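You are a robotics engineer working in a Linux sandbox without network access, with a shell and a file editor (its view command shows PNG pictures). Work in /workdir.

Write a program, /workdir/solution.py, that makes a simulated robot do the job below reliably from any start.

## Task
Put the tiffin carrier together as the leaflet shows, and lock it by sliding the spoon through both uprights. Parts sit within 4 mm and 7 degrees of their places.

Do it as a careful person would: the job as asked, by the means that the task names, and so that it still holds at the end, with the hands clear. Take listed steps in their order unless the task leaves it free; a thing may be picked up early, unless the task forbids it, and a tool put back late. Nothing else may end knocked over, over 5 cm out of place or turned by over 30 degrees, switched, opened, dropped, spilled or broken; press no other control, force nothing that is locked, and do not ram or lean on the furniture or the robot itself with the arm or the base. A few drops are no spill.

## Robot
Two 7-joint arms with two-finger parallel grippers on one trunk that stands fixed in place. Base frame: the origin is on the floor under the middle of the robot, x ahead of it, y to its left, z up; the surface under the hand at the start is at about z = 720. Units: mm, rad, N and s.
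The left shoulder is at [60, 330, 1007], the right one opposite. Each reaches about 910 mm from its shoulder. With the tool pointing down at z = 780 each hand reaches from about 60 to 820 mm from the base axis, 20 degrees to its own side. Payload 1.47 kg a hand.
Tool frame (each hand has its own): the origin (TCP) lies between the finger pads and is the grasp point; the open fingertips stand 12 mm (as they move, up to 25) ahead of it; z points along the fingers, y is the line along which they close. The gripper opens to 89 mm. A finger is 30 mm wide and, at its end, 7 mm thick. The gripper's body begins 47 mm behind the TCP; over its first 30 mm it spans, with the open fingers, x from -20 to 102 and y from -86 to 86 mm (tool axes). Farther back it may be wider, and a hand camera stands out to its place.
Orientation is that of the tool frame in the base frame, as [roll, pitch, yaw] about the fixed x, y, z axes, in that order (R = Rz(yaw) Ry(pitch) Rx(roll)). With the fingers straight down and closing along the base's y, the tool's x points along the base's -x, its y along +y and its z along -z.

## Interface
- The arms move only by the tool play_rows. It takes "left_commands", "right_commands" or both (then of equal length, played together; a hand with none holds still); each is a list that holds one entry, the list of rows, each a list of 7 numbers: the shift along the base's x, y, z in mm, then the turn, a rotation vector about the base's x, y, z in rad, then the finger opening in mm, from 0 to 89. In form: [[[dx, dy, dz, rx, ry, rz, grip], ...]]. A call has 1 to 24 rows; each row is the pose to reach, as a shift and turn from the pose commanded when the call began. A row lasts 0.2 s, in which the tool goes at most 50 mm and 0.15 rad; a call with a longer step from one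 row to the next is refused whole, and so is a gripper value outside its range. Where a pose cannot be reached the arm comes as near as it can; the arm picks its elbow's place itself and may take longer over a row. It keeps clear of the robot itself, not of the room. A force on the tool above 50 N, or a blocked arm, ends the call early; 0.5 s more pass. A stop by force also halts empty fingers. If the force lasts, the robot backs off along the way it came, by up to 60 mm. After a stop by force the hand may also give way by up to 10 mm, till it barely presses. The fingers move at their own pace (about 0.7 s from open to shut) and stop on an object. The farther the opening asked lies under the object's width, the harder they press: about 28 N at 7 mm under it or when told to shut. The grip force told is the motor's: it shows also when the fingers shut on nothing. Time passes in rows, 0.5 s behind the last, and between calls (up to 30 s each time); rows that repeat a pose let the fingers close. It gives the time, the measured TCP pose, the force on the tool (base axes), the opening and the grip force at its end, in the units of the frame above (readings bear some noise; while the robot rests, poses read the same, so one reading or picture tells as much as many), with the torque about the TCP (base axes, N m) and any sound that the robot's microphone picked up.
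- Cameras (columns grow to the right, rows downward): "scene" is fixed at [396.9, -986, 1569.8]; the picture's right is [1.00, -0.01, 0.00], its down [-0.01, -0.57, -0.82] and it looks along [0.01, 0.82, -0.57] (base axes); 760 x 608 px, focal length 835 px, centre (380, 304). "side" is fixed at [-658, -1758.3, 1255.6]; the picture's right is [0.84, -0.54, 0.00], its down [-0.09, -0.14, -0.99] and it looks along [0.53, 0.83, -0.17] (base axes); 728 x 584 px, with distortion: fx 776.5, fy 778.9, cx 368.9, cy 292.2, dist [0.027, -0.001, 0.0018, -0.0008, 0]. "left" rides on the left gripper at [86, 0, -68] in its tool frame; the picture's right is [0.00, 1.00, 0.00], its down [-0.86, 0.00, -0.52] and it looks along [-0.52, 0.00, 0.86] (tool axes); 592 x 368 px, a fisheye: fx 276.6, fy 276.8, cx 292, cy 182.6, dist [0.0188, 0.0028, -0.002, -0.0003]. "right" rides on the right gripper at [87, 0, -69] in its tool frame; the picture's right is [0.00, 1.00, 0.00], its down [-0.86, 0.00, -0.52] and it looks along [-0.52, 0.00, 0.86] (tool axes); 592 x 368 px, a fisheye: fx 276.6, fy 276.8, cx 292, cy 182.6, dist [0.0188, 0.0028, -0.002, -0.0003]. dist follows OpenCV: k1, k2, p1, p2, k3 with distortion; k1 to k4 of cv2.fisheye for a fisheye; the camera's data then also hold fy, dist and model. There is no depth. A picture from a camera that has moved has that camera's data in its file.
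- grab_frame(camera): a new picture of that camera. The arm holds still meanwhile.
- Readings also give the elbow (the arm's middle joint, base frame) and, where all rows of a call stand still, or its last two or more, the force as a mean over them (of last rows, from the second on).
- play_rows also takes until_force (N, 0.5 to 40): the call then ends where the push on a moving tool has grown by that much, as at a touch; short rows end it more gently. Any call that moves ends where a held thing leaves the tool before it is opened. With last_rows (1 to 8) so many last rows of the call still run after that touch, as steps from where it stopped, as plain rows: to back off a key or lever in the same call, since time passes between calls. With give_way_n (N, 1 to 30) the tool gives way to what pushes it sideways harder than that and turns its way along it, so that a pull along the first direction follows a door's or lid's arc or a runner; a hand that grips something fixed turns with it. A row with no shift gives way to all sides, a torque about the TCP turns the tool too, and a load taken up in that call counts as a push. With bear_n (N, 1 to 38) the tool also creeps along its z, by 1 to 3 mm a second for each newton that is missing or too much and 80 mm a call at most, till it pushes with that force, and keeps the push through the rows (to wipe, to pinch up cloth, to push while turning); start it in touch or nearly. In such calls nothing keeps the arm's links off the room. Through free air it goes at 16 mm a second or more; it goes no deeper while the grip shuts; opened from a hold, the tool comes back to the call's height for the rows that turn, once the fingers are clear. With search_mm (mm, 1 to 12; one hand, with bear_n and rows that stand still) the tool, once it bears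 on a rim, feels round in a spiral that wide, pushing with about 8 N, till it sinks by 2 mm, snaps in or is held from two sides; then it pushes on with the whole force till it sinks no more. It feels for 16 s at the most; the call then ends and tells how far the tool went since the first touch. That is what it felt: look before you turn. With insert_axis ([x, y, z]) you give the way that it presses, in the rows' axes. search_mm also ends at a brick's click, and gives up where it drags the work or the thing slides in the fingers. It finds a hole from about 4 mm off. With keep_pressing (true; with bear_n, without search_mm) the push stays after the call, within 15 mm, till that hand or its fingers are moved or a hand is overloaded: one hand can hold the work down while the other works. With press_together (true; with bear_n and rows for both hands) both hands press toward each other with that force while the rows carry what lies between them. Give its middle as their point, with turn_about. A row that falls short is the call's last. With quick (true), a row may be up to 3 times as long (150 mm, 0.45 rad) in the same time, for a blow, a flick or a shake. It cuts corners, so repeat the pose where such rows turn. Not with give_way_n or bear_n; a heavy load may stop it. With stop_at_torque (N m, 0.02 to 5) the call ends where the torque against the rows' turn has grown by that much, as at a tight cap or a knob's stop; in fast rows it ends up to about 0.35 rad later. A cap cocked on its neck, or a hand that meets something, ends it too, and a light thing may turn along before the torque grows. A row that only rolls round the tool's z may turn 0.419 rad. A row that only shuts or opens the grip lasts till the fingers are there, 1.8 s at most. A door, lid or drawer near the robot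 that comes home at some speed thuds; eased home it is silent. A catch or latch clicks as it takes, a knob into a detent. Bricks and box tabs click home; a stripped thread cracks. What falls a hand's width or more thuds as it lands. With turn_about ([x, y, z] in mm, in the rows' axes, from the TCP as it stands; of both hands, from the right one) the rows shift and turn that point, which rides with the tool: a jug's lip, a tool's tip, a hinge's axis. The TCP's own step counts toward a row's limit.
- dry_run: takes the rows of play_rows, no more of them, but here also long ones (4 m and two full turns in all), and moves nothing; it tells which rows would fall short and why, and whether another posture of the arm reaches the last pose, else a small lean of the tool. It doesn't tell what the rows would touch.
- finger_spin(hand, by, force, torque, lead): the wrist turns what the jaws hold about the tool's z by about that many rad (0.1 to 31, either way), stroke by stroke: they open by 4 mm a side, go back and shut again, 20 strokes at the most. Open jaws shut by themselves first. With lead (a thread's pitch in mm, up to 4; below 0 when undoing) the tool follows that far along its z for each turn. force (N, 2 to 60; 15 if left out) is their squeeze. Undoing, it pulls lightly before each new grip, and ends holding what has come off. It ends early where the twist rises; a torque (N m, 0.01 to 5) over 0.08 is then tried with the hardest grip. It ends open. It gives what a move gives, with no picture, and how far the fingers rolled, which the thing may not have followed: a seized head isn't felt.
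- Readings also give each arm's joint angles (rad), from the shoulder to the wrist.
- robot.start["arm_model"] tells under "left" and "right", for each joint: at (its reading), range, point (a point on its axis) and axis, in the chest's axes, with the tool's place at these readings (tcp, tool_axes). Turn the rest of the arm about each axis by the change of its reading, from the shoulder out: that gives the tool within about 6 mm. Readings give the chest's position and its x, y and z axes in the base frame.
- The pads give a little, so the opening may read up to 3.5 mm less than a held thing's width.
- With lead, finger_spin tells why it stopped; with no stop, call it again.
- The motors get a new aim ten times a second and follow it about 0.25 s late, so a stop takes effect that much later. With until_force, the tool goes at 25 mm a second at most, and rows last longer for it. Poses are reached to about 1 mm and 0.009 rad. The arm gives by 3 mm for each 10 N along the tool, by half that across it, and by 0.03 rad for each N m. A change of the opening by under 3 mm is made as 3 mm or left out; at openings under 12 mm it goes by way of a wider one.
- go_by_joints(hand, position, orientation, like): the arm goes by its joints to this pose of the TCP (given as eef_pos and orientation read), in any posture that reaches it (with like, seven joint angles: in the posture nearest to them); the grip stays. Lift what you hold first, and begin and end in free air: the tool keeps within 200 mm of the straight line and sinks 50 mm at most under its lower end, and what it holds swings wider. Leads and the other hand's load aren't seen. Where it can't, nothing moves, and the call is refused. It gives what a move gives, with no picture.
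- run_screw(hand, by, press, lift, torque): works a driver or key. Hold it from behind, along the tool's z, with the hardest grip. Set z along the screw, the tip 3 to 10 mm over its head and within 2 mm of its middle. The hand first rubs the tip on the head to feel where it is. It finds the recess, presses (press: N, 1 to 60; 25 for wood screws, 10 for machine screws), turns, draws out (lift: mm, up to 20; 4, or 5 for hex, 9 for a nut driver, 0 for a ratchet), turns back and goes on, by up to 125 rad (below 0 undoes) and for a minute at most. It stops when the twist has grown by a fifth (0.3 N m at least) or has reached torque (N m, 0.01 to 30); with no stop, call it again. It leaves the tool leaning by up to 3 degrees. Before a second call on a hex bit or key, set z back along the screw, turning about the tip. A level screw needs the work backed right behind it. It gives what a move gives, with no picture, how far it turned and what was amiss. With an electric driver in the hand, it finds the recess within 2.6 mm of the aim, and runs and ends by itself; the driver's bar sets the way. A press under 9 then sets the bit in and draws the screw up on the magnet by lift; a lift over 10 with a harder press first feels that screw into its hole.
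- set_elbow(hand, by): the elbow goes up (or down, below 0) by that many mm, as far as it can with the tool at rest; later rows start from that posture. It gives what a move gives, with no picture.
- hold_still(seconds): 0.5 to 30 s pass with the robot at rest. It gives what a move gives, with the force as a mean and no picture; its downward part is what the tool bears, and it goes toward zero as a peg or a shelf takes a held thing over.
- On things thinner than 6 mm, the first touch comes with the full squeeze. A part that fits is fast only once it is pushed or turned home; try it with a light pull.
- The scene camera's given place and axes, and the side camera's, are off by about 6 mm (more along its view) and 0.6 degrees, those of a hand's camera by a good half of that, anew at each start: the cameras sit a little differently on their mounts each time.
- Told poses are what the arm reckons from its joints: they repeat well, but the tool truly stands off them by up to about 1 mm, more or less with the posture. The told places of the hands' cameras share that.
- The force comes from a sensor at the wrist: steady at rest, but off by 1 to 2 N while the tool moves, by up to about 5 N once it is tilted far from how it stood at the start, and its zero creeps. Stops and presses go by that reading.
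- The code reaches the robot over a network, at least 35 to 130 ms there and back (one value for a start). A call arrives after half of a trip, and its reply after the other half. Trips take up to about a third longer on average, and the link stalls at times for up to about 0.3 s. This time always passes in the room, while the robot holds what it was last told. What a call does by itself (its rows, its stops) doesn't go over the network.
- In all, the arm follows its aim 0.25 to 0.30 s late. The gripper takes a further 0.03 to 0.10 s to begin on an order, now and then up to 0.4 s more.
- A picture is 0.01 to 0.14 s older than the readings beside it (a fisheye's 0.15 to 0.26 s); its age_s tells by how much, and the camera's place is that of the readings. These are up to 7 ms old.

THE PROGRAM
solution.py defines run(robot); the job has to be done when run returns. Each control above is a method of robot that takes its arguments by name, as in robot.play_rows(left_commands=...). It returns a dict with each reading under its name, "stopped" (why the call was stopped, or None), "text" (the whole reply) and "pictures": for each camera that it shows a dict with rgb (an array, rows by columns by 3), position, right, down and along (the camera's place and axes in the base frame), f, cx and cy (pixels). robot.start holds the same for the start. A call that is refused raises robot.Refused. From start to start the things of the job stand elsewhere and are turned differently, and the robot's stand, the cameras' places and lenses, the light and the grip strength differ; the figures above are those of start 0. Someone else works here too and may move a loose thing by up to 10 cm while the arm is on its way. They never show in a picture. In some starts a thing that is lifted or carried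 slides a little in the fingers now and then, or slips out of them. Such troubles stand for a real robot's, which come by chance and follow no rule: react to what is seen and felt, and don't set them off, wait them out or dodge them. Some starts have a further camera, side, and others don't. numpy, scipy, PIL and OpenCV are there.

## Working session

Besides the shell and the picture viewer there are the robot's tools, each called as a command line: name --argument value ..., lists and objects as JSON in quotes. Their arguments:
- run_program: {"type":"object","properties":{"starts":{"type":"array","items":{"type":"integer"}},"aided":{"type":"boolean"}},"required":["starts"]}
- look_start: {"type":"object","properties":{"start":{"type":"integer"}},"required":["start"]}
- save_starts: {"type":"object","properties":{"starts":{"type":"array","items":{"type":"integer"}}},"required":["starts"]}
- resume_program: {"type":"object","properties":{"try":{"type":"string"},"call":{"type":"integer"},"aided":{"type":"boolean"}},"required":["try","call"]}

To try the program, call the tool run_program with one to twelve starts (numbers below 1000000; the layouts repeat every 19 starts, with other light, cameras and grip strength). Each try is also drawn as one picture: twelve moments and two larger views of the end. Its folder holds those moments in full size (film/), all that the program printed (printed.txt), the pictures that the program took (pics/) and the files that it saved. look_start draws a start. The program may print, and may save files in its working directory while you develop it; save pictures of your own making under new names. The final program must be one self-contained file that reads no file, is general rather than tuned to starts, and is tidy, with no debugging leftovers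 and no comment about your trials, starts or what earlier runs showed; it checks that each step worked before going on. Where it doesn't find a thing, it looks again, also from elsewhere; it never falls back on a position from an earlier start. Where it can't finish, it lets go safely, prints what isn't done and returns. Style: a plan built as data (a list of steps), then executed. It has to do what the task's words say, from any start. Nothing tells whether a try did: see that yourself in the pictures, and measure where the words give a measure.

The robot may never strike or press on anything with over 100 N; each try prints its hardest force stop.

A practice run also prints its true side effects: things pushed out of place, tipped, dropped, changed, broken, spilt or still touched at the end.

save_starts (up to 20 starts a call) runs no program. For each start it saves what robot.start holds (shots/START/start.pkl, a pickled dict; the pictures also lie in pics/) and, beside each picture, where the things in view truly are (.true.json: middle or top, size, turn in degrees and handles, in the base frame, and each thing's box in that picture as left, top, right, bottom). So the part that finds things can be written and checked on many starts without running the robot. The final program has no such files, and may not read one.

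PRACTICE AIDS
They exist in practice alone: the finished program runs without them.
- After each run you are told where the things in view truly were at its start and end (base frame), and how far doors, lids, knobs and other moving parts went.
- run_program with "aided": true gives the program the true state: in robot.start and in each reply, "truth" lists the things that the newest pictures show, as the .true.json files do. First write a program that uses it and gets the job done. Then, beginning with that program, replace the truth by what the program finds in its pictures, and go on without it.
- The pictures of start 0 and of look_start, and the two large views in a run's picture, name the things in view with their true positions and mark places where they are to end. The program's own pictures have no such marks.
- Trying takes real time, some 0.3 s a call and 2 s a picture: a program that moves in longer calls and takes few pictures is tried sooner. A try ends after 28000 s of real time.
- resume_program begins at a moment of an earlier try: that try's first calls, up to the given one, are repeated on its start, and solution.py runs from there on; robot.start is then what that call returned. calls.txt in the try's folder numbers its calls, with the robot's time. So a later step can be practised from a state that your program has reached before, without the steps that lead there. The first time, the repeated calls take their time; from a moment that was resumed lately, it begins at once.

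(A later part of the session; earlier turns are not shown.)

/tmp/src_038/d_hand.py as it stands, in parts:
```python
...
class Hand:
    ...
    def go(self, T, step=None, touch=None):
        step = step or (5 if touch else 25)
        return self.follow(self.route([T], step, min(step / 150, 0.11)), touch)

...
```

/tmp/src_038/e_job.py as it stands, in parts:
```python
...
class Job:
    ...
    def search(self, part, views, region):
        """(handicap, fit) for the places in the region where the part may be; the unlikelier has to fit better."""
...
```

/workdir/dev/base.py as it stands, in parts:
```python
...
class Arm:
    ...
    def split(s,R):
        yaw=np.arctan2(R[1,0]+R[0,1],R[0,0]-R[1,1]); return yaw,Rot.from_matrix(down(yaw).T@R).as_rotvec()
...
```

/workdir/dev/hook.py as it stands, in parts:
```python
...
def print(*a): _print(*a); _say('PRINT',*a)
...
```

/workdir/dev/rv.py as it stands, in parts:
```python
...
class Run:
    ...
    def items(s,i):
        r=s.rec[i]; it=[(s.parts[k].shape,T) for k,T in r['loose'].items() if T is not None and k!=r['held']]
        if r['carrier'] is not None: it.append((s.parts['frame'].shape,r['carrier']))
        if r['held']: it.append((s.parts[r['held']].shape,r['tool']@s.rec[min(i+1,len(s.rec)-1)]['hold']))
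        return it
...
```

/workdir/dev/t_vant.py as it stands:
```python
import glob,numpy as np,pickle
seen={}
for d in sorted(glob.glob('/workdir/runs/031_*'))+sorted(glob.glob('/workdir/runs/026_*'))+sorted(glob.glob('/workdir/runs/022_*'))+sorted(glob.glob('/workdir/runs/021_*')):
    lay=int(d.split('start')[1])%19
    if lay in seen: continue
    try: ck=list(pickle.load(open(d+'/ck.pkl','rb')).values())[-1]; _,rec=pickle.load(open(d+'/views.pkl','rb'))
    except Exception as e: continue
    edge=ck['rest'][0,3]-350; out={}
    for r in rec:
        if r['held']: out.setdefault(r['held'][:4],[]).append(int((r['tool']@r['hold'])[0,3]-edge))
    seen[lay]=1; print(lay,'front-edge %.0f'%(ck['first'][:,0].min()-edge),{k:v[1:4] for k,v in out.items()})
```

run_program --starts '[219,220,221,222,223,224,225,226,227,228,229,230]' --aided true

```text
start 219: the program ran to its end; ended at 818 s after 376 calls; force stops 0; side effects: none; picture: runs/038_start219/film.png
truly, at the start (base frame, mm): tiffin frame middle [427.0, 144.0, 819.0], turned -13.0 degrees; deep tiffin tin middle [397.0, 338.0, 751.0], turned -89.0 degrees; medium tiffin tin middle [423.0, -200.0, 746.0], turned -176.0 degrees; shallow tiffin tin middle [533.0, 365.0, 741.0], turned 101.0 degrees; tiffin lid middle [474.0, -50.0, 733.0], turned 178.0 degrees; tiffin handle middle [608.0, -56.0, 756.0], turned 66.0 degrees; tiffin spoon middle [630.0, 251.0, 744.0], turned -90.0 degrees; leaflet middle [811.0, -75.0, 853.0], turned -81.0 degrees
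truly, at the end (base frame, mm): tiffin frame middle [427.0, 144.0, 819.0], turned -14.0 degrees; deep tiffin tin middle [428.0, 142.0, 755.0], turned -14.0 degrees; medium tiffin tin middle [428.0, 142.0, 806.0], turned -14.0 degrees; shallow tiffin tin middle [428.0, 143.0, 847.0], turned -14.0 degrees; tiffin lid middle [427.0, 143.0, 875.0], turned 141.0 degrees; tiffin handle middle [428.0, 142.0, 907.0], turned -14.0 degrees; tiffin spoon middle [444.0, 139.0, 894.0], turned -14.0 degrees
Setback: the deep tin has moved.
The deep tin is in place.
The medium tin is in place.
The shallow tin is in place.
The lid is in place.
The handle is in place.
Setback: the spoon has left the fingers.
Setback: the spoon has left the fingers.
The spoon is in place.

start 220: the program ran to its end; ended at 601 s after 277 calls; force stops 0; side effects: none; picture: runs/038_start220/film.png
truly, at the start (base frame, mm): tiffin frame middle [457.0, 68.0, 819.0], turned 52.0 degrees; deep tiffin tin middle [473.0, 238.0, 751.0], turned -16.0 degrees; medium tiffin tin middle [485.0, -312.0, 746.0], turned -69.0 degrees; shallow tiffin tin middle [462.0, 530.0, 741.0], turned 69.0 degrees; tiffin lid middle [447.0, -118.0, 733.0], turned -134.0 degrees; tiffin handle middle [626.0, 26.0, 756.0], turned 95.0 degrees; tiffin spoon middle [630.0, 251.0, 744.0], turned -90.0 degrees; leaflet middle [840.0, -74.0, 853.0], turned -92.0 degrees
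truly, at the end (base frame, mm): tiffin frame middle [457.0, 68.0, 819.0], turned 52.0 degrees; deep tiffin tin middle [457.0, 68.0, 755.0], turned 52.0 degrees; medium tiffin tin middle [457.0, 69.0, 806.0], turned -127.0 degrees; shallow tiffin tin middle [457.0, 69.0, 847.0], turned -128.0 degrees; tiffin lid middle [457.0, 69.0, 875.0], turned 68.0 degrees; tiffin handle middle [456.0, 68.0, 907.0], turned 53.0 degrees; tiffin spoon middle [468.0, 83.0, 894.0], turned 53.0 degrees
The deep tin is in place.
The medium tin is in place.
The shallow tin is in place.
The lid is in place.
The handle is in place.
The spoon is in place.

start 221: the program ran to its end; ended at 630 s after 284 calls; force stops 0; side effects: none; picture: runs/038_start221/film.png
truly, at the start (base frame, mm): tiffin frame middle [404.0, 98.0, 819.0], turned 109.0 degrees; deep tiffin tin middle [393.0, 277.0, 751.0], turned 165.0 degrees; medium tiffin tin middle [435.0, -281.0, 746.0], turned -42.0 degrees; shallow tiffin tin middle [440.0, 533.0, 741.0], turned 52.0 degrees; tiffin lid middle [369.0, -66.0, 733.0], turned 123.0 degrees; tiffin handle middle [630.0, 57.0, 756.0], turned 139.0 degrees; tiffin spoon middle [580.0, 251.0, 744.0], turned -90.0 degrees; leaflet middle [715.0, -272.0, 853.0], turned -84.0 degrees
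truly, at the end (base frame, mm): tiffin frame middle [404.0, 98.0, 819.0], turned 109.0 degrees; deep tiffin tin middle [405.0, 98.0, 755.0], turned 109.0 degrees; medium tiffin tin middle [405.0, 98.0, 806.0], turned -71.0 degrees; shallow tiffin tin middle [404.0, 97.0, 847.0], turned -71.0 degrees; tiffin lid middle [404.0, 98.0, 875.0], turned 18.0 degrees; tiffin handle middle [404.0, 97.0, 907.0], turned 109.0 degrees; tiffin spoon middle [399.0, 116.0, 894.0], turned 109.0 degrees
The deep tin is in place.
The medium tin is in place.
The shallow tin is in place.
The lid is in place.
The handle is in place.
The spoon is in place.

start 222: the program ran to its end; ended at 764 s after 363 calls; force stops 0; side effects: none; picture: runs/038_start222/film.png
truly, at the start (base frame, mm): tiffin frame middle [492.0, 95.0, 819.0], turned 65.0 degrees; deep tiffin tin middle [393.0, 281.0, 751.0], turned -3.0 degrees; medium tiffin tin middle [330.0, -250.0, 746.0], turned -80.0 degrees; shallow tiffin tin middle [554.0, 495.0, 741.0], turned -67.0 degrees; tiffin lid middle [349.0, -88.0, 733.0], turned 112.0 degrees; tiffin handle middle [551.0, -69.0, 756.0], turned -116.0 degrees; tiffin spoon middle [580.0, 301.0, 744.0], turned -90.0 degrees; leaflet middle [806.0, -129.0, 853.0], turned -98.0 degrees
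truly, at the end (base frame, mm): tiffin frame middle [492.0, 95.0, 819.0], turned 65.0 degrees; deep tiffin tin middle [492.0, 95.0, 755.0], turned -115.0 degrees; medium tiffin tin middle [493.0, 95.0, 806.0], turned -115.0 degrees; shallow tiffin tin middle [493.0, 94.0, 847.0], turned 65.0 degrees; tiffin lid middle [492.0, 94.0, 875.0], turned 148.0 degrees; tiffin handle middle [492.0, 94.0, 907.0], turned -114.0 degrees; tiffin spoon middle [484.0, 78.0, 894.0], turned -116.0 degrees
The deep tin is in place.
The medium tin is in place.
The shallow tin is in place.
The lid is in place.
The handle is in place.
Setback: the spoon has left the fingers.
Setback: the right arm has fallen short.
The spoon is in place.

start 223: the program ran to its end; ended at 588 s after 271 calls; force stops 0; side effects: none; picture: runs/038_start223/film.png
truly, at the start (base frame, mm): tiffin frame middle [372.0, 110.0, 819.0], turned 30.0 degrees; deep tiffin tin middle [324.0, 428.0, 751.0], turned -85.0 degrees; medium tiffin tin middle [481.0, -301.0, 746.0], turned 44.0 degrees; shallow tiffin tin middle [607.0, 425.0, 741.0], turned 179.0 degrees; tiffin lid middle [402.0, -74.0, 733.0], turned -61.0 degrees; tiffin handle middle [570.0, 75.0, 756.0], turned -11.0 degrees; tiffin spoon middle [580.0, 251.0, 744.0], turned -90.0 degrees
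truly, at the end (base frame, mm): tiffin frame middle [372.0, 110.0, 819.0], turned 30.0 degrees; deep tiffin tin middle [373.0, 110.0, 755.0], turned -150.0 degrees; medium tiffin tin middle [373.0, 110.0, 806.0], turned 30.0 degrees; shallow tiffin tin middle [373.0, 110.0, 847.0], turned -149.0 degrees; tiffin lid middle [373.0, 109.0, 875.0], turned -91.0 degrees; tiffin handle middle [372.0, 109.0, 907.0], turned 30.0 degrees; tiffin spoon middle [386.0, 119.0, 894.0], turned 30.0 degrees
The deep tin is in place.
The medium tin is in place.
The shallow tin is in place.
The lid is in place.
The handle is in place.
The spoon is in place.

start 224: the program ran to its end; ended at 643 s after 296 calls; force stops 0; side effects: none; picture: runs/038_start224/film.png
truly, at the start (base frame, mm): tiffin frame middle [304.0, 20.0, 819.0], turned 55.0 degrees; deep tiffin tin middle [310.0, 226.0, 751.0], turned -17.0 degrees; medium tiffin tin middle [536.0, -300.0, 746.0], turned 96.0 degrees; shallow tiffin tin middle [568.0, 404.0, 741.0], turned -49.0 degrees; tiffin lid middle [357.0, -195.0, 733.0], turned 8.0 degrees; tiffin handle middle [477.0, -42.0, 756.0], turned -99.0 degrees; tiffin spoon middle [530.0, 201.0, 744.0], turned -90.0 degrees; leaflet middle [741.0, -165.0, 853.0], turned -83.0 degrees
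truly, at the end (base frame, mm): tiffin frame middle [304.0, 20.0, 819.0], turned 55.0 degrees; deep tiffin tin middle [305.0, 20.0, 755.0], turned -125.0 degrees; medium tiffin tin middle [304.0, 20.0, 806.0], turned 55.0 degrees; shallow tiffin tin middle [304.0, 20.0, 847.0], turned -125.0 degrees; tiffin lid middle [304.0, 20.0, 875.0], turned 4.0 degrees; tiffin handle middle [305.0, 19.0, 907.0], turned -125.0 degrees; tiffin spoon middle [314.0, 33.0, 894.0], turned 55.0 degrees
The deep tin is in place.
The medium tin is in place.
The shallow tin is in place.
The lid is in place.
The handle is in place.
The spoon is in place.

start 225: the program ran to its end; ended at 598 s after 273 calls; force stops 0; side effects: none; picture: runs/038_start225/film.png
truly, at the start (base frame, mm): tiffin frame middle [415.0, 8.0, 819.0], turned -47.0 degrees; deep tiffin tin middle [404.0, 190.0, 751.0], turned -106.0 degrees; medium tiffin tin middle [358.0, -387.0, 746.0], turned 174.0 degrees; shallow tiffin tin middle [386.0, 443.0, 741.0], turned 73.0 degrees; tiffin lid middle [349.0, -157.0, 733.0], turned 29.0 degrees; tiffin handle middle [504.0, -159.0, 756.0], turned 0.0 degrees; tiffin spoon middle [530.0, 201.0, 744.0], turned -90.0 degrees; leaflet middle [708.0, -286.0, 853.0], turned -85.0 degrees
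truly, at the end (base frame, mm): tiffin frame middle [415.0, 8.0, 819.0], turned -47.0 degrees; deep tiffin tin middle [416.0, 8.0, 755.0], turned -46.0 degrees; medium tiffin tin middle [415.0, 8.0, 806.0], turned 133.0 degrees; shallow tiffin tin middle [415.0, 8.0, 847.0], turned 133.0 degrees; tiffin lid middle [415.0, 7.0, 875.0], turned 101.0 degrees; tiffin handle middle [415.0, 8.0, 907.0], turned -47.0 degrees; tiffin spoon middle [427.0, -5.0, 894.0], turned -46.0 degrees
The deep tin is in place.
The medium tin is in place.
The shallow tin is in place.
The lid is in place.
The handle is in place.
The spoon is in place.

start 226: the program ran to its end; ended at 594 s after 274 calls; force stops 0; side effects: none; picture: runs/038_start226/film.png
truly, at the start (base frame, mm): tiffin frame middle [352.0, 105.0, 819.0], turned 40.0 degrees; deep tiffin tin middle [312.0, 280.0, 751.0], turned -37.0 degrees; medium tiffin tin middle [302.0, -190.0, 746.0], turned 168.0 degrees; shallow tiffin tin middle [482.0, 478.0, 741.0], turned -177.0 degrees; tiffin lid middle [356.0, -47.0, 733.0], turned -93.0 degrees; tiffin handle middle [496.0, 68.0, 756.0], turned -66.0 degrees; tiffin spoon middle [530.0, 301.0, 744.0], turned -90.0 degrees; leaflet middle [706.0, -199.0, 853.0], turned -88.0 degrees
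truly, at the end (base frame, mm): tiffin frame middle [352.0, 105.0, 819.0], turned 39.0 degrees; deep tiffin tin middle [353.0, 105.0, 755.0], turned 39.0 degrees; medium tiffin tin middle [353.0, 106.0, 806.0], turned 39.0 degrees; shallow tiffin tin middle [353.0, 106.0, 847.0], turned -141.0 degrees; tiffin lid middle [353.0, 105.0, 875.0], turned -56.0 degrees; tiffin handle middle [352.0, 105.0, 907.0], turned 39.0 degrees; tiffin spoon middle [366.0, 117.0, 894.0], turned 39.0 degrees
The deep tin is in place.
The medium tin is in place.
The shallow tin is in place.
The lid is in place.
The handle is in place.
The spoon is in place.

start 227: the program ran to its end; ended at 650 s after 289 calls; force stops 0; side effects: none; picture: runs/038_start227/film.png
truly, at the start (base frame, mm): tiffin frame middle [486.0, 43.0, 819.0], turned -8.0 degrees; deep tiffin tin middle [451.0, 249.0, 751.0], turned 116.0 degrees; medium tiffin tin middle [460.0, -373.0, 746.0], turned -7.0 degrees; shallow tiffin tin middle [502.0, 448.0, 741.0], turned -44.0 degrees; tiffin lid middle [338.0, -128.0, 733.0], turned -128.0 degrees; tiffin handle middle [488.0, -146.0, 756.0], turned -129.0 degrees; tiffin spoon middle [580.0, 251.0, 744.0], turned -90.0 degrees; leaflet middle [793.0, -111.0, 853.0], turned -100.0 degrees
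truly, at the end (base frame, mm): tiffin frame middle [486.0, 43.0, 819.0], turned -8.0 degrees; deep tiffin tin middle [486.0, 44.0, 755.0], turned -8.0 degrees; medium tiffin tin middle [487.0, 45.0, 806.0], turned 172.0 degrees; shallow tiffin tin middle [486.0, 43.0, 847.0], turned 173.0 degrees; tiffin lid middle [486.0, 43.0, 875.0], turned -77.0 degrees; tiffin handle middle [486.0, 43.0, 907.0], turned 173.0 degrees; tiffin spoon middle [469.0, 47.0, 894.0], turned 172.0 degrees
The deep tin is in place.
Setback: the medium tin has moved.
The medium tin is in place.
The shallow tin is in place.
The lid is in place.
The handle is in place.
The spoon is in place.

start 228: the program ran to its end; ended at 813 s after 358 calls; force stops 0; side effects: none; picture: runs/038_start228/film.png
truly, at the start (base frame, mm): tiffin frame middle [448.0, 164.0, 819.0], turned 71.0 degrees; deep tiffin tin middle [358.0, 401.0, 751.0], turned 11.0 degrees; medium tiffin tin middle [348.0, -194.0, 746.0], turned -172.0 degrees; shallow tiffin tin middle [450.0, 563.0, 741.0], turned -113.0 degrees; tiffin lid middle [405.0, -9.0, 733.0], turned -60.0 degrees; tiffin handle middle [607.0, -4.0, 756.0], turned 141.0 degrees; tiffin spoon middle [580.0, 351.0, 744.0], turned -90.0 degrees
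truly, at the end (base frame, mm): tiffin frame middle [448.0, 164.0, 819.0], turned 71.0 degrees; deep tiffin tin middle [448.0, 164.0, 755.0], turned 71.0 degrees; medium tiffin tin middle [447.0, 163.0, 806.0], turned 71.0 degrees; shallow tiffin tin middle [447.0, 164.0, 847.0], turned 71.0 degrees; tiffin lid middle [448.0, 163.0, 875.0], turned -141.0 degrees; tiffin handle middle [449.0, 164.0, 907.0], turned 72.0 degrees; tiffin spoon middle [454.0, 180.0, 894.0], turned 71.0 degrees
Setback: the deep tin has left the fingers.
The deep tin is in place.
The medium tin is in place.
The shallow tin is in place.
The lid is in place.
Setback: the handle has left the fingers.
The handle is in place.
The spoon is in place.

start 229: the program ran to its end; ended at 615 s after 277 calls; force stops 0; side effects: none; picture: runs/038_start229/film.png
truly, at the start (base frame, mm): tiffin frame middle [501.0, 103.0, 819.0], turned 149.0 degrees; deep tiffin tin middle [478.0, 272.0, 751.0], turned 75.0 degrees; medium tiffin tin middle [521.0, -256.0, 746.0], turned 128.0 degrees; shallow tiffin tin middle [479.0, 504.0, 741.0], turned 176.0 degrees; tiffin lid middle [421.0, -49.0, 733.0], turned 89.0 degrees; tiffin handle middle [574.0, -63.0, 756.0], turned -156.0 degrees; tiffin spoon middle [630.0, 251.0, 744.0], turned -90.0 degrees; leaflet middle [805.0, -202.0, 853.0], turned -85.0 degrees
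truly, at the end (base frame, mm): tiffin frame middle [501.0, 103.0, 819.0], turned 149.0 degrees; deep tiffin tin middle [501.0, 102.0, 755.0], turned -31.0 degrees; medium tiffin tin middle [501.0, 102.0, 806.0], turned -31.0 degrees; shallow tiffin tin middle [501.0, 102.0, 847.0], turned 149.0 degrees; tiffin lid middle [501.0, 101.0, 875.0], turned 0.0 degrees; tiffin handle middle [501.0, 103.0, 907.0], turned 149.0 degrees; tiffin spoon middle [485.0, 113.0, 894.0], turned 150.0 degrees
The deep tin is in place.
The medium tin is in place.
The shallow tin is in place.
The lid is in place.
The handle is in place.
The spoon is in place.

start 230: the program ran to its end; ended at 596 s after 278 calls; force stops 0; side effects: none; picture: runs/038_start230/film.png
truly, at the start (base frame, mm): tiffin frame middle [332.0, 53.0, 819.0], turned -74.0 degrees; deep tiffin tin middle [352.0, 224.0, 751.0], turned 155.0 degrees; medium tiffin tin middle [533.0, -339.0, 746.0], turned -29.0 degrees; shallow tiffin tin middle [354.0, 486.0, 741.0], turned -124.0 degrees; tiffin lid middle [317.0, -100.0, 733.0], turned -82.0 degrees; tiffin handle middle [470.0, 17.0, 756.0], turned 76.0 degrees; tiffin spoon middle [530.0, 201.0, 744.0], turned -90.0 degrees; leaflet middle [760.0, -140.0, 853.0], turned -93.0 degrees
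truly, at the end (base frame, mm): tiffin frame middle [332.0, 53.0, 819.0], turned -74.0 degrees; deep tiffin tin middle [333.0, 53.0, 755.0], turned 106.0 degrees; medium tiffin tin middle [333.0, 53.0, 806.0], turned 106.0 degrees; shallow tiffin tin middle [331.0, 52.0, 847.0], turned 106.0 degrees; tiffin lid middle [331.0, 52.0, 875.0], turned 143.0 degrees; tiffin handle middle [332.0, 53.0, 907.0], turned -74.0 degrees; tiffin spoon middle [337.0, 34.0, 894.0], turned -74.0 degrees
The deep tin is in place.
The medium tin is in place.
The shallow tin is in place.
The lid is in place.
The handle is in place.
The spoon is in place.
```

```bash
cd /workdir; cat > dev/t_align.py <<'EOF'
import glob,re,sys,numpy as np
np.set_printoptions(precision=2,suppress=True)
for run in sys.argv[1:]:
    last={}; go={}
    for f in sorted(glob.glob(f'/workdir/runs/{run}_*/log.txt')):
        step=None
        for l in open(f):
            if '######## STEP' in l: step=l.split('STEP ')[1].strip()
            m=re.search(r'align .*err \[(.*?)\] yaw (\S+)',l)
            if m: last[f,step]=[*map(float,m[1].split()),float(m[2])]
            m=re.search(r'let go \[(.*?)\] TRULY \[(.*?)\]',l)
            if m:
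                a,b=(np.array(m[k].split(),float) for k in (1,2))
                if np.hypot(*b[:2])<30: go[f,step]=a-b
    for s in ('deep tin','medium tin','shallow tin','lid','handle','spoon'):
        e=np.array([v for k,v in last.items() if k[1]==s]); g=np.array([v for k,v in go.items() if k[1]==s])
        d=np.hypot(e[:,0],e[:,1]); h=np.hypot(g[:,0],g[:,1])
        print(run,'%-12s'%s,len(e),'xy rms %.2f max %.2f  yaw rms %.2f max %.2f | let-go rms %.2f max %.2f'%(np.sqrt((d**2).mean()),d.max(),np.sqrt((e[:,3]**2).mean()),np.abs(e[:,3]).max(),np.sqrt((h**2).mean()),h.max()))
EOF
python dev/t_align.py 026 031 038; sed -i "s#sorted(glob.glob('/workdir/runs/031_\*'))+.*:#sorted(glob.glob('/workdir/runs/038_*'))+sorted(glob.glob('/workdir/runs/039_*')):#" dev/t_vant.py; python dev/t_vant.py; grep -n -A12 -B12 "fallen short" runs/038_start222/log.txt | cut -c1-220
```

```text
026 deep tin     12 xy rms 0.68 max 0.95  yaw rms 0.26 max 0.50 | let-go rms 1.21 max 2.14
026 medium tin   12 xy rms 0.99 max 2.06  yaw rms 0.36 max 0.80 | let-go rms 1.47 max 2.60
026 shallow tin  12 xy rms 0.96 max 1.75  yaw rms 0.38 max 0.80 | let-go rms 1.83 max 3.59
026 lid          12 xy rms 0.83 max 1.56  yaw rms 0.30 max 0.50 | let-go rms 1.86 max 3.40
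026 handle       12 xy rms 0.79 max 1.70  yaw rms 0.38 max 0.60 | let-go rms 1.03 max 2.06
026 spoon        12 xy rms 0.79 max 1.52  yaw rms 0.30 max 0.50 | let-go rms 27.12 max 38.40
031 deep tin     12 xy rms 0.63 max 1.20  yaw rms 0.31 max 0.70 | let-go rms 1.35 max 2.15
031 medium tin   12 xy rms 0.51 max 0.92  yaw rms 0.35 max 0.70 | let-go rms 1.68 max 3.40
031 shallow tin  12 xy rms 0.64 max 1.17  yaw rms 0.30 max 0.60 | let-go rms 1.67 max 3.82
031 lid          12 xy rms 0.53 max 0.90  yaw rms 0.35 max 0.70 | let-go rms 2.32 max 4.09
031 handle       12 xy rms 0.45 max 1.00  yaw rms 0.46 max 1.00 | let-go rms 0.84 max 1.82
031 spoon        12 xy rms 0.68 max 1.36  yaw rms 0.26 max 0.50 | let-go rms 25.13 max 36.00
038 deep tin     12 xy rms 0.57 max 1.08  yaw rms 0.28 max 0.60 | let-go rms 1.02 max 2.00
038 medium tin   12 xy rms 0.54 max 1.03  yaw rms 0.24 max 0.40 | let-go rms 1.65 max 3.86
038 shallow tin  12 xy rms 0.62 max 1.33  yaw rms 0.39 max 0.70 | let-go rms 1.22 max 2.90
038 lid          12 xy rms 0.64 max 1.68  yaw rms 0.50 max 0.80 | let-go rms 1.21 max 2.69
038 handle       12 xy rms 0.60 max 1.14  yaw rms 0.45 max 1.00 | let-go rms 1.06 max 3.18
038 spoon        12 xy rms 0.71 max 1.20  yaw rms 0.37 max 0.70 | let-go rms 20.65 max 37.01
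10 front-edge 117 {'deep': [261, 96, 148], 'medi': [96, 201, 148], 'shal': [124, 179, 148], 'lid': [76, 239, 147], 'hand': [189, 196, 148], 'spoo': [311, 349, 181]}
11 front-edge 168 {'deep': [133, 235, 179], 'medi': [236, 131, 178], 'shal': [201, 376, 177], 'lid': [285, 180, 177], 'hand': [273, 132, 177], 'spoo': [84, 227, 288]}
12 front-edge 139 {'deep': [263, 91, 174], 'medi': [281, 148, 174], 'shal': [357, 149, 174], 'lid': [74, 291, 173], 'hand': [309, 121, 173], 'spoo': [366, 158, 117]}
13 front-edge 101 {'deep': [233, 431, 263], 'medi': [251, 165, 263], 'shal': [274, 474, 262], 'lid': [187, 364, 263], 'hand': [388, 142, 263], 'spoo': [364, 251, 250]}
14 front-edge 94 {'deep': [146, 154, 142], 'medi': [154, 148, 142], 'shal': [93, 205, 142], 'lid': [123, 258, 142], 'hand': [179, 146, 141], 'spoo': [81, 164, 300]}
15 front-edge 124 {'deep': [74, 184, 123], 'medi': [184, 74, 123], 'shal': [56, 185, 124], 'lid': [179, 205, 123], 'hand': [227, 75, 124], 'spoo': [182, 58, 230]}
16 front-edge 169 {'deep': [276, 152, 235], 'medi': [193, 318, 234], 'shal': [281, 203, 235], 'lid': [196, 390, 234], 'hand': [203, 316, 235], 'spoo': [267, 151, 359]}
17 front-edge 122 {'deep': [156, 204, 173], 'medi': [205, 156, 174], 'shal': [127, 268, 172], 'lid': [237, 91, 172], 'hand': [237, 156, 172], 'spoo': [97, 175, 313]}
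18 front-edge 108 {'deep': [306, 277, 256], 'medi': [276, 306, 255], 'shal': [230, 204, 256], 'lid': [178, 273, 256], 'hand': [185, 228, 255], 'spoo': [343, 301, 75]}
0 front-edge 117 {'deep': [121, 192, 399], 'medi': [224, 432, 217], 'shal': [225, 432, 217], 'lid': [149, 376, 216], 'hand': [280, 249, 251], 'spoo': [328, 118, 276]}
1 front-edge 140 {'deep': [288, 172, 221], 'medi': [172, 269, 220], 'shal': [284, 172, 220], 'lid': [161, 281, 221], 'hand': [224, 259, 221], 'spoo': [411, 207, 64]}
2 front-edge 137 {'deep': [56, 270, 152], 'medi': [270, 56, 152], 'shal': [341, 128, 151], 'lid': [265, 143, 152], 'hand': [292, 80, 151], 'spoo': [286, 86, 200]}
218-277 607s    TRUE spoon in tool [-74.7 0.9 20.7 9.6 90.0] [1075.0, 1105.0] tool [402 -155 1089] w 46.5
219-279 609s    TRUE spoon in tool [-10.1 0.0 23.2 179.5 90.0] [1075.0, 1104.0] tool [489 -124 1090] w 24.1
220-280 612s    TRUE spoon in tool [-9.7 0.7 93.0 179.5 90.0] [1075.0, 1104.0] tool [488 -54 1090] w 24.1
221-281 617s    TRUE spoon in tool [700.9 -8.7 -28.6 -103.2 90.0] [1075.0, 1104.0] tool [308 533 1061] w 24.1
222-282 618s    TRUE spoon in tool [726.8 -56.4 -28.7 -100.8 90.0] [1075.0, 1104.0] tool [300 560 1060] w 24.1
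223-283 618s hold [79] spoon kept 0.79[0.80 0.73]75 slid 0.80[0.80 0.74]74 NEW [-76.0 0.3 18.6] [0.0 -9.0 0.3] cant -0 w 26.2 err [0.8 -0.6 0.0] yaw 0.4 tilt 90.0/90
224-283 618s === handed over True right err [0.8 -0.6 0.0] yaw 0.4 tilt 90.0/90
225-284 620s    TRUE spoon in tool [-74.7 0.4 20.7 8.6 90.0] [1075.0, 1104.0] tool [402 -155 1089] w 26.2
226-285 620s hold [80] spoon kept 0.79[0.80 0.73]75 slid 0.80[0.80 0.74]74  [-76.0 0.3 18.6] [0.0 -9.0 0.3] cant -0 w 26.2 err [0.9 -0.7 -0.1] yaw 0.4 tilt 89.9/90
227-287 628s    TRUE spoon in tool [-76.8 -0.3 19.6 7.7 59.0] [1041.0, 1072.0] tool [397 -55 1062] w 26.2
228-288 630s play_rows  ['right hand out of reach, approached as far as the arm can: row 8 (row 8: joint 6, 7 at its'] [394.5 -22.4 1052.9] F [2.80 1.90 0.40] w 26.2
229-288 630s    TRUE spoon in tool [-76.6 0.6 19.4 6.8 49.0] [1028.0, 1061.0] tool [394 -22 1053] w 26.2
230:288 630s PRINT Setback: the right arm has fallen short.
231-289 632s === unwind right
232-290 633s joints [1.346, 0.813, -0.834, 1.052, 2.772, -1.466, -2.936]
233-291 634s joints [1.246, 0.737, -0.78, 1.122, 2.585, -1.272, -2.81]
234-292 635s joints [1.15, 0.668, -0.747, 1.182, 2.426, -1.077, -2.698]
235-293 636s joints [1.025, 0.583, -0.642, 1.253, 2.203, -0.897, -2.546]
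236-294 637s joints [0.948, 0.515, -0.625, 1.328, 2.03, -0.695, -2.416]
237-295 638s joints [0.859, 0.452, -0.593, 1.382, 1.868, -0.501, -2.295]
238-296 639s joints [0.73, 0.367, -0.503, 1.443, 1.702, -0.314, -2.204]
239-297 640s joints [0.611, 0.286, -0.422, 1.527, 1.456, -0.127, -2.016]
240-298 641s joints [0.592, 0.227, -0.466, 1.583, 1.332, 0.072, -1.923]
241-299 642s joints [0.426, 0.143, -0.339, 1.655, 1.105, 0.251, -1.77]
242-300 644s joints [0.414, 0.073, -0.377, 1.717, 0.929, 0.45, -1.646]
```

run_program --starts '[231,232,233,234,235,236,237]' --aided true

```text
start 231: the program ran to its end; ended at 754 s after 364 calls; force stops 0; side effects: none; picture: runs/039_start231/film.png
truly, at the start (base frame, mm): tiffin frame middle [338.0, 224.0, 819.0], turned -27.0 degrees; deep tiffin tin middle [344.0, 503.0, 751.0], turned -82.0 degrees; medium tiffin tin middle [481.0, -216.0, 746.0], turned -122.0 degrees; shallow tiffin tin middle [496.0, 627.0, 741.0], turned -179.0 degrees; tiffin lid middle [451.0, 50.0, 733.0], turned -109.0 degrees; tiffin handle middle [668.0, 272.0, 756.0], turned 36.0 degrees; tiffin spoon middle [530.0, 351.0, 744.0], turned -90.0 degrees; leaflet middle [731.0, -70.0, 853.0], turned -94.0 degrees
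truly, at the end (base frame, mm): tiffin frame middle [337.0, 221.0, 819.0], turned -27.0 degrees; deep tiffin tin middle [337.0, 220.0, 755.0], turned -27.0 degrees; medium tiffin tin middle [337.0, 219.0, 806.0], turned -27.0 degrees; shallow tiffin tin middle [338.0, 219.0, 847.0], turned 153.0 degrees; tiffin lid middle [337.0, 218.0, 875.0], turned -159.0 degrees; tiffin handle middle [337.0, 221.0, 907.0], turned -27.0 degrees; tiffin spoon middle [352.0, 213.0, 894.0], turned -27.0 degrees
The deep tin is in place.
The medium tin is in place.
Setback: the shallow tin has moved.
Setback: the shallow tin has left the fingers.
Setback: the shallow tin has left the fingers.
Setback: the shallow tin has left the fingers.
The shallow tin is in place.
The lid is in place.
The handle is in place.
The spoon is in place.

start 232: the program ran to its end; ended at 593 s after 275 calls; force stops 0; side effects: none; picture: runs/039_start232/film.png
truly, at the start (base frame, mm): tiffin frame middle [397.0, 42.0, 819.0], turned 78.0 degrees; deep tiffin tin middle [316.0, 201.0, 751.0], turned -177.0 degrees; medium tiffin tin middle [425.0, -351.0, 746.0], turned -15.0 degrees; shallow tiffin tin middle [470.0, 402.0, 741.0], turned 101.0 degrees; tiffin lid middle [326.0, -173.0, 733.0], turned -81.0 degrees; tiffin handle middle [492.0, -133.0, 756.0], turned -42.0 degrees; tiffin spoon middle [530.0, 151.0, 744.0], turned -90.0 degrees; leaflet middle [735.0, -270.0, 853.0], turned -80.0 degrees
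truly, at the end (base frame, mm): tiffin frame middle [398.0, 42.0, 819.0], turned 78.0 degrees; deep tiffin tin middle [398.0, 42.0, 755.0], turned -102.0 degrees; medium tiffin tin middle [399.0, 42.0, 806.0], turned 78.0 degrees; shallow tiffin tin middle [398.0, 41.0, 847.0], turned -102.0 degrees; tiffin lid middle [398.0, 41.0, 875.0], turned 117.0 degrees; tiffin handle middle [397.0, 41.0, 907.0], turned 78.0 degrees; tiffin spoon middle [401.0, 60.0, 894.0], turned 78.0 degrees
The deep tin is in place.
The medium tin is in place.
The shallow tin is in place.
The lid is in place.
The handle is in place.
The spoon is in place.

start 233: the program ran to its end; ended at 585 s after 276 calls; force stops 0; side effects: none; picture: runs/039_start233/film.png
truly, at the start (base frame, mm): tiffin frame middle [348.0, 124.0, 819.0], turned -128.0 degrees; deep tiffin tin middle [290.0, 327.0, 751.0], turned 85.0 degrees; medium tiffin tin middle [374.0, -263.0, 746.0], turned 125.0 degrees; shallow tiffin tin middle [442.0, 461.0, 741.0], turned -12.0 degrees; tiffin lid middle [289.0, -43.0, 733.0], turned -93.0 degrees; tiffin handle middle [535.0, -22.0, 756.0], turned -1.0 degrees; tiffin spoon middle [530.0, 251.0, 744.0], turned -90.0 degrees; leaflet middle [741.0, -127.0, 853.0], turned -91.0 degrees
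truly, at the end (base frame, mm): tiffin frame middle [348.0, 123.0, 819.0], turned -129.0 degrees; deep tiffin tin middle [348.0, 124.0, 755.0], turned 50.0 degrees; medium tiffin tin middle [349.0, 124.0, 806.0], turned 51.0 degrees; shallow tiffin tin middle [349.0, 123.0, 847.0], turned -129.0 degrees; tiffin lid middle [348.0, 122.0, 875.0], turned -73.0 degrees; tiffin handle middle [348.0, 123.0, 907.0], turned 51.0 degrees; tiffin spoon middle [359.0, 137.0, 894.0], turned 51.0 degrees
The deep tin is in place.
The medium tin is in place.
The shallow tin is in place.
The lid is in place.
The handle is in place.
The spoon is in place.

start 234: the program ran to its end; ended at 734 s after 337 calls; force stops 0; side effects: none; picture: runs/039_start234/film.png
truly, at the start (base frame, mm): tiffin frame middle [540.0, 225.0, 819.0], turned -43.0 degrees; deep tiffin tin middle [570.0, 419.0, 751.0], turned 15.0 degrees; medium tiffin tin middle [646.0, -301.0, 746.0], turned -47.0 degrees; shallow tiffin tin middle [878.0, 177.0, 741.0], turned -108.0 degrees; tiffin lid middle [506.0, -26.0, 733.0], turned 84.0 degrees; tiffin handle middle [664.0, 61.0, 756.0], turned -19.0 degrees; tiffin spoon middle [730.0, 251.0, 744.0], turned -90.0 degrees
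truly, at the end (base frame, mm): tiffin frame middle [541.0, 225.0, 819.0], turned -43.0 degrees; deep tiffin tin middle [541.0, 225.0, 755.0], turned -43.0 degrees; medium tiffin tin middle [540.0, 226.0, 806.0], turned 137.0 degrees; shallow tiffin tin middle [541.0, 226.0, 847.0], turned 137.0 degrees; tiffin lid middle [540.0, 226.0, 875.0], turned 7.0 degrees; tiffin handle middle [541.0, 225.0, 907.0], turned -44.0 degrees; tiffin spoon middle [527.0, 238.0, 894.0], turned 138.0 degrees
The deep tin is in place.
The medium tin is in place.
Setback: the shallow tin has left the fingers.
The shallow tin is in place.
Setback: the lid has left the fingers.
The lid is in place.
The handle is in place.
The spoon is in place.

start 235: the program ran to its end; ended at 637 s after 281 calls; force stops 0; side effects: none; picture: runs/039_start235/film.png
truly, at the start (base frame, mm): tiffin frame middle [474.0, 149.0, 819.0], turned 80.0 degrees; deep tiffin tin middle [329.0, 430.0, 751.0], turned -73.0 degrees; medium tiffin tin middle [381.0, -248.0, 746.0], turned 130.0 degrees; shallow tiffin tin middle [557.0, 501.0, 741.0], turned -93.0 degrees; tiffin lid middle [345.0, -50.0, 733.0], turned -65.0 degrees; tiffin handle middle [572.0, -143.0, 756.0], turned -133.0 degrees; tiffin spoon middle [580.0, 301.0, 744.0], turned -90.0 degrees; leaflet middle [763.0, -27.0, 853.0], turned -89.0 degrees
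truly, at the end (base frame, mm): tiffin frame middle [474.0, 149.0, 819.0], turned 80.0 degrees; deep tiffin tin middle [474.0, 148.0, 755.0], turned -100.0 degrees; medium tiffin tin middle [474.0, 148.0, 806.0], turned -100.0 degrees; shallow tiffin tin middle [474.0, 148.0, 847.0], turned -99.0 degrees; tiffin lid middle [474.0, 148.0, 875.0], turned -134.0 degrees; tiffin handle middle [474.0, 149.0, 907.0], turned -100.0 degrees; tiffin spoon middle [477.0, 166.0, 894.0], turned 80.0 degrees
The deep tin is in place.
The medium tin is in place.
The shallow tin is in place.
The lid is in place.
The handle is in place.
The spoon is in place.

start 236: the program ran to its end; ended at 593 s after 278 calls; force stops 0; side effects: none; picture: runs/039_start236/film.png
truly, at the start (base frame, mm): tiffin frame middle [282.0, 151.0, 819.0], turned -178.0 degrees; deep tiffin tin middle [274.0, 359.0, 751.0], turned 74.0 degrees; medium tiffin tin middle [333.0, -172.0, 746.0], turned 148.0 degrees; shallow tiffin tin middle [319.0, 579.0, 741.0], turned 124.0 degrees; tiffin lid middle [385.0, -5.0, 733.0], turned -95.0 degrees; tiffin handle middle [540.0, 104.0, 756.0], turned 97.0 degrees; tiffin spoon middle [530.0, 351.0, 744.0], turned -90.0 degrees; leaflet middle [756.0, 18.0, 853.0], turned -84.0 degrees
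truly, at the end (base frame, mm): tiffin frame middle [282.0, 152.0, 819.0], turned -178.0 degrees; deep tiffin tin middle [282.0, 152.0, 755.0], turned 2.0 degrees; medium tiffin tin middle [281.0, 153.0, 806.0], turned -178.0 degrees; shallow tiffin tin middle [281.0, 152.0, 847.0], turned 3.0 degrees; tiffin lid middle [282.0, 153.0, 875.0], turned -64.0 degrees; tiffin handle middle [282.0, 153.0, 907.0], turned 2.0 degrees; tiffin spoon middle [300.0, 153.0, 894.0], turned 2.0 degrees
The deep tin is in place.
The medium tin is in place.
The shallow tin is in place.
The lid is in place.
The handle is in place.
The spoon is in place.

start 237: the program ran to its end; ended at 974 s after 450 calls; force stops 0; side effects: none; picture: runs/039_start237/film.png
truly, at the start (base frame, mm): tiffin frame middle [557.0, -148.0, 819.0], turned -90.0 degrees; deep tiffin tin middle [426.0, 137.0, 751.0], turned -147.0 degrees; medium tiffin tin middle [617.0, -327.0, 746.0], turned 62.0 degrees; shallow tiffin tin middle [616.0, 391.0, 741.0], turned -154.0 degrees; tiffin lid middle [413.0, -38.0, 733.0], turned -172.0 degrees; tiffin handle middle [586.0, -4.0, 756.0], turned 57.0 degrees; tiffin spoon middle [630.0, 201.0, 744.0], turned -90.0 degrees
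truly, at the end (base frame, mm): tiffin frame middle [559.0, -148.0, 819.0], turned -89.0 degrees; deep tiffin tin middle [560.0, -147.0, 755.0], turned -89.0 degrees; medium tiffin tin middle [560.0, -147.0, 806.0], turned 91.0 degrees; shallow tiffin tin middle [559.0, -147.0, 847.0], turned 91.0 degrees; tiffin lid middle [559.0, -148.0, 875.0], turned -50.0 degrees; tiffin handle middle [559.0, -148.0, 907.0], turned 91.0 degrees; tiffin spoon middle [559.0, -129.0, 894.0], turned 91.0 degrees
Setback: the deep tin has moved.
The deep tin is in place.
The medium tin is in place.
The shallow tin is in place.
Setback: the lid has left the fingers.
The lid is in place.
The handle is in place.
Setback: the spoon has left the fingers.
Setback: the spoon has left the fingers.
Setback: the spoon has left the fingers.
The spoon is in place.
```

```bash
cd /workdir; python dev/t_align.py 039; python dev/t_vant.py | tail -7; dev/build.sh && cp solution.py dev/solution_040.py && python -c "import solution" && (python -m pyflakes solution.py 2>&1 | head); grep -n -i -E "open\(|pickle|truth|start [0-9]|trial|debug|\.json|imwrite" solution.py; cat src/c_parts.py
```

```text
039 deep tin     7 xy rms 0.73 max 1.10  yaw rms 0.35 max 0.60 | let-go rms 1.81 max 2.82
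039 medium tin   7 xy rms 0.84 max 1.40  yaw rms 0.28 max 0.50 | let-go rms 2.69 max 3.82
039 shallow tin  7 xy rms 0.57 max 0.92  yaw rms 0.49 max 1.10 | let-go rms 2.35 max 4.24
039 lid          7 xy rms 0.61 max 1.08  yaw rms 0.40 max 0.90 | let-go rms 2.33 max 5.22
039 handle       7 xy rms 0.82 max 1.39  yaw rms 0.50 max 0.90 | let-go rms 1.04 max 1.94
039 spoon        7 xy rms 0.75 max 1.46  yaw rms 0.16 max 0.30 | let-go rms 30.38 max 36.90
3 front-edge 158 {'deep': [162, 169, 157], 'medi': [136, 255, 158], 'shal': [327, 346, 350], 'lid': [263, 126, 156], 'hand': [237, 167, 157], 'spoo': [223, 102, 319]}
4 front-edge 137 {'deep': [124, 217, 218], 'medi': [266, 111, 217], 'shal': [216, 433, 217], 'lid': [299, 245, 218], 'hand': [364, 148, 217], 'spoo': [348, 144, 254]}
5 front-edge 110 {'deep': [129, 299, 168], 'medi': [184, 104, 168], 'shal': [190, 364, 168], 'lid': [232, 195, 167], 'hand': [260, 126, 168], 'spoo': [212, 77, 283]}
6 front-edge 125 {'deep': [267, 116, 160], 'medi': [120, 111, 160], 'shal': [511, 162, 110], 'lid': [122, 88, 298], 'hand': [136, 233, 160], 'spoo': [362, 214, 28]}
7 front-edge 99 {'deep': [147, 245, 243], 'medi': [225, 442, 242], 'shal': [458, 193, 243], 'lid': [170, 397, 243], 'hand': [372, 175, 242], 'spoo': [379, 163, 274]}
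8 front-edge 93 {'deep': [163, 69, 101], 'medi': [69, 171, 100], 'shal': [164, 69, 101], 'lid': [194, 125, 100], 'hand': [176, 165, 100], 'spoo': [159, 99, 283]}
9 front-edge 134 {'deep': [167, 287, 277], 'medi': [287, 166, 278], 'shal': [268, 327, 279], 'lid': [134, 283, 369], 'hand': [435, 175, 279], 'spoo': [406, 299, 350]}
python3.13: No module named pyflakes


# ---------------------------------------------------------------- the parts

def oval(a, b=None, centre=0.0):
    b = b or a
    angles = np.linspace(0, 2 * np.pi, int(8 + a), endpoint=False)
    c, s = np.cos(angles), np.sin(angles)
    return np.column_stack([centre + a * c, b * s, np.arctan2(a * s, b * c)])


def sides(start, end, half_width, y=0.0):
    return np.array([(x, y + k * half_width, np.pi / 2) for x in np.arange(start + 2, end, 6.0) for k in (-1, 1)])


def ends(half_length, start, end):
    return np.array([(k * half_length, y, 0) for y in np.arange(start + 1, end, 3.0) for k in (-1, 1)])


@dataclass
class Lie:
    """A way in which a part rests on the table."""
    plan: list                          # the level edges that it shows, see plan_peaks
    yaws: tuple = (0.0,)                # at which that plan is tried
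    height: float = 0.0                 # of the part's origin
    roll: float = 0.0

    def at(self, T):
        """The part's pose over T, a level pose on the table."""
        return raised(T, self.height) @ rolled(self.roll)

    def lifted(self, by):
        """The same on something that is so high."""
        return replace(self, plan=[(z + by, marks) for z, marks in self.plan], height=self.height + by)


@dataclass(eq=False)
class Grasp:
    """Tool poses in a part's frame."""
    closing: np.ndarray                 # as the fingers close
    carrying: np.ndarray                # once the part has settled between the pads
    cost: float
    opening: float                      # of the fingers on their way to it
    width: tuple                        # range of the opening when the part is held
    deeper: float = 0.0                 # how much deeper the fingers go, unless they touch the table before


def pinches(fingertips, opening, width, leans, tips=(0,)):
    """Grasps with the fingertips at this point. Leaning and tipping buy reach; the first lean is the best."""
    grasps = []
    for lean, tip in itertools.product(leans, tips):
        tool = drawn_back(pointing_down(np.add(fingertips, 15 * abs(np.sin(lean)) * UP), 0, lean), 24)
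        tipped = drawn_back(drawn_back(tool, -12) @ rolled(tip), 12)
        grasps.append(Grasp(tipped, tool, 12 * abs(lean - leans[0]) + 70 * tip ** 2, opening, width))
    return grasps


def pickup(fingertips, cost, *how):
    """A grasp for a fallen part, with the fingertips at this pose."""
    return Grasp(drawn_back(fingertips, 24), drawn_back(fingertips, 24), 30 + cost, *how)


def presses(points, roll=0.0):
    """Ways to set the shut fingers on these points of a fallen part, which lies with this roll."""
    tips = [pose(point) @ rolled(-roll) @ pointing_down((0, 0, 0), yaw) @ rolled(tip) @ pose((0, -7 * np.sign(tip), 0))
            for point in points for yaw in np.arange(8) * np.pi / 4 for tip in (0, -0.6, 0.6)]
    return [pickup(T, 50 + 8 * slant_of(rolled(roll) @ T), 0, None, 14) for T in tips]


@dataclass(eq=False)
class Part:
    name: str
    shape: Shape
    lies: list = ()                     # the first is how it is laid out
    round_plan: bool = False            # whether their level edges look the same at any yaw
    period: float = 2 * np.pi           # the turn after which the part looks the same; 0 for any turn
    grasps: list = ()
    pickups: list = ()
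    presses: list = ()
    colour: str = None
    colour_points: np.ndarray = None
    profile: Shape = None               # of a flat part, which looks the same from above and below
    pose: np.ndarray = None             # where it was last seen
    fallen: bool = False                # whether it may have turned over
    face_up: bool = False               # whether a flat part has been seen to lie right side up on the table

    def __post_init__(self):
        self.bulk = self.shape.bulk()
        self.length = np.ptp(self.bulk, axis=0).max()

    def lies_flat(self):
        return any(abs(self.pose[2, 3] - TABLE - lie.height) < 1.5 and abs(tilt_of(self.pose) - lie.roll) < 0.01
                   for lie in self.lies)

    def twins(self, T):
        """All poses at which the part would look as it does at T."""
        turns = np.arange(0, 2 * np.pi - 1e-6, self.period or np.pi / 6)
        return [T @ turned(turn) for turn in turns]

    def lowest(self, T):
        return apply(T, self.bulk)[:, 2].min()

    def shift(self, A, B):
        """How far its points move at most between two poses."""
        return norm(apply(A, self.bulk) - apply(B, self.bulk), axis=1).max()


LEANS = (0, -0.2, 0.2, -0.35, 0.35)
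HALF_TURN, FULL_TURN = np.arange(0, np.pi, 0.04), np.arange(0, 2 * np.pi, 0.04)


def make_tin(name, height, colour):
    rim = oval(50.5)
    wall = np.array([(x, y, height - depth) for x, y in rim[:, :2] for depth in (20, 28)])
    grasps = []
    for y in (-51, 51):
        grasps += pinches((0, y, max(height - 34, 12)), 36, (1.5, 12), LEANS, (0, -0.3, 0.3))
        grasps += pinches((0, y, height - 24), 36, (1.5, 12), LEANS[:1], (-0.55, 0.55, -0.75, 0.75))
    return Part(name, tin_shape(height), [Lie([(height, rim)])], True, np.pi, grasps, colour=colour, colour_points=wall)


def make_handle():
    upright = Lie([(22, sides(-68, 68, 14)), (22, ends(68, -14, 14)), (65, sides(-38, 38, 8))], HALF_TURN)
    on_side = Lie([(8, sides(-38, 38, 8, -63)), (32, sides(-68, 68, 1, -24.4)), (41, ends(38, -24, -5))],
                  FULL_TURN, 24.05, 1.823)
    by_plate = [pickup(pose((70, -k * 9, 21.6)) @ rolled(k * np.pi / 2), 0, 32, (0.3, 5)) for k in (-1, 1)]
    by_foot = [pickup(pose((38, -k * 9, -1)) @ rolled(k * np.pi / 2) @ turned(-k * np.pi / 2), 1, 32, (0.3, 5))
               for k in (-1, 1)]
    by_end = pinches((-58, 0, 4), 42, (22, 32), (0.3, 0.45, 0.6))
    return Part("handle", handle_shape(), [upright, on_side], False, np.pi, pinches((0, 0, 40), 44, (11, 19), LEANS),
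                by_plate + by_foot + by_end, presses([(0, 7.5, 63.2)], on_side.roll))


def make_spoon():
    outline = [sides(SPOON_TIP_X, 50, 4), oval(21, 14, BOWL_X)]
    lies = [Lie([(height + 1, marks) for marks in outline], FULL_TURN, height) for height in (25.6, 2.5)]
    by_bowl = pinches((BOWL_X + 2, 0, -20), 46, (22, 31), (-0.15, -0.28, -0.42, 0))
    by_shaft = [pickup(pointing_down((x, 0, 1), yaw), cost + np.pi - yaw, 24, (4, 10), 14)
                for x, cost in ((-70, 5), (-50, 2), (-30, 0), (-10, 9), (10, 10), (30, 11)) for yaw in (0, np.pi)]
    return Part("spoon", spoon_shape(), lies, grasps=by_bowl, pickups=by_shaft,
                presses=presses([(x, 0, 1) for x in (BOWL_X, 0, -78)]), profile=spoon_profile_shape())


def make_leaflet():
    """It faces the robot."""
    lines = [(on_leaflet(start, up), end)
             for start, end, up in ((-202, 202, 97), (-202, 202, 185), (64, 113, 41), (64, 113, 51))]
    plan = [(z, sides(start, end, 0, y)[::2]) for (start, y, z), end in lines]
    return Part("leaflet", leaflet_shape(), [Lie(plan, np.arange(-0.4, 0.4, 0.02) - np.pi / 2)])


def make_parts():
    parts = [
        Part("frame", frame_shape(), [Lie([(3, oval(46))])], True, np.pi),
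        make_tin("deep tin", 62, "green"),
        make_tin("medium tin", 52, "yellow"),
        make_tin("shallow tin", 42, "red"),
        Part("lid", lid_shape(), [Lie([(8, oval(52.6)), (22, oval(10.5))])], True, 0,
             pinches((0, 0, 10.5), 46, (16, 25), LEANS)),
        make_handle(),
        make_spoon(),
    ]
    return {part.name: part for part in parts}


def sightings(lie, views, region, count):
    """Poses in the region at which a part may be lying in this way."""
    return [lie.at(T) for T in plan_peaks(lie.plan, lie.yaws, views, region, count)]


def search_lying(part, lie, views, blockers, region):
    peaks = sightings(lie, views, region, 5)
    peaks = [T for T in peaks if not part.colour or colour_at(apply(T, part.colour_points), views) == part.colour]
    if part.round_plan and part.period:
        peaks = [best_yaw(part.shape, T, views, blockers) for T in peaks[:3]]
    peaks = promising(part.shape, peaks, views, blockers, 3, 2)
    return best_of(fit(part.shape, T, views, blockers, ON_TABLE) for T in peaks)


def best_yaw(shape, T, views, blockers):
    nearest = sorted((view for view in views if view.sees(T[None, :3, 3])[0]), key=lambda view: gap(view.pose, T))
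    turns = [T @ turned(yaw) for yaw in np.arange(0, np.pi, 0.06)]
    return promising(shape, turns, nearest[:3] or views, blockers, 1, 2)[0]


def search_leaning(part, views, blockers, region):
    """Fit a long part that lies with one end or both on something.

    In a single view it looks much as if it lay on the table; the other views tell how high its ends are.
    """
    lie, guesses = part.lies[-1], []
    for view in views:
        eye = view.pose[:3, 3]
        for T in promising(part.shape, sightings(lie, [view], region, 4), [view], blockers, 2):
            tips = apply(T, np.array([(70, 0, 0), (-70, 0, 0)]))
            for lifts in itertools.product((0, 8, 17, 27, 42, 60, 80), repeat=2):
                head, tail = tips + (eye - tips) * np.array(lifts)[:, None] / (eye[2] - T[2, 3])
                guesses.append(heading(head, head - tail) @ pose((-70, 0, 0)) @ rolled(lie.roll))
    return best_of(loose_fits(part.shape, guesses, views, blockers, 6))
```

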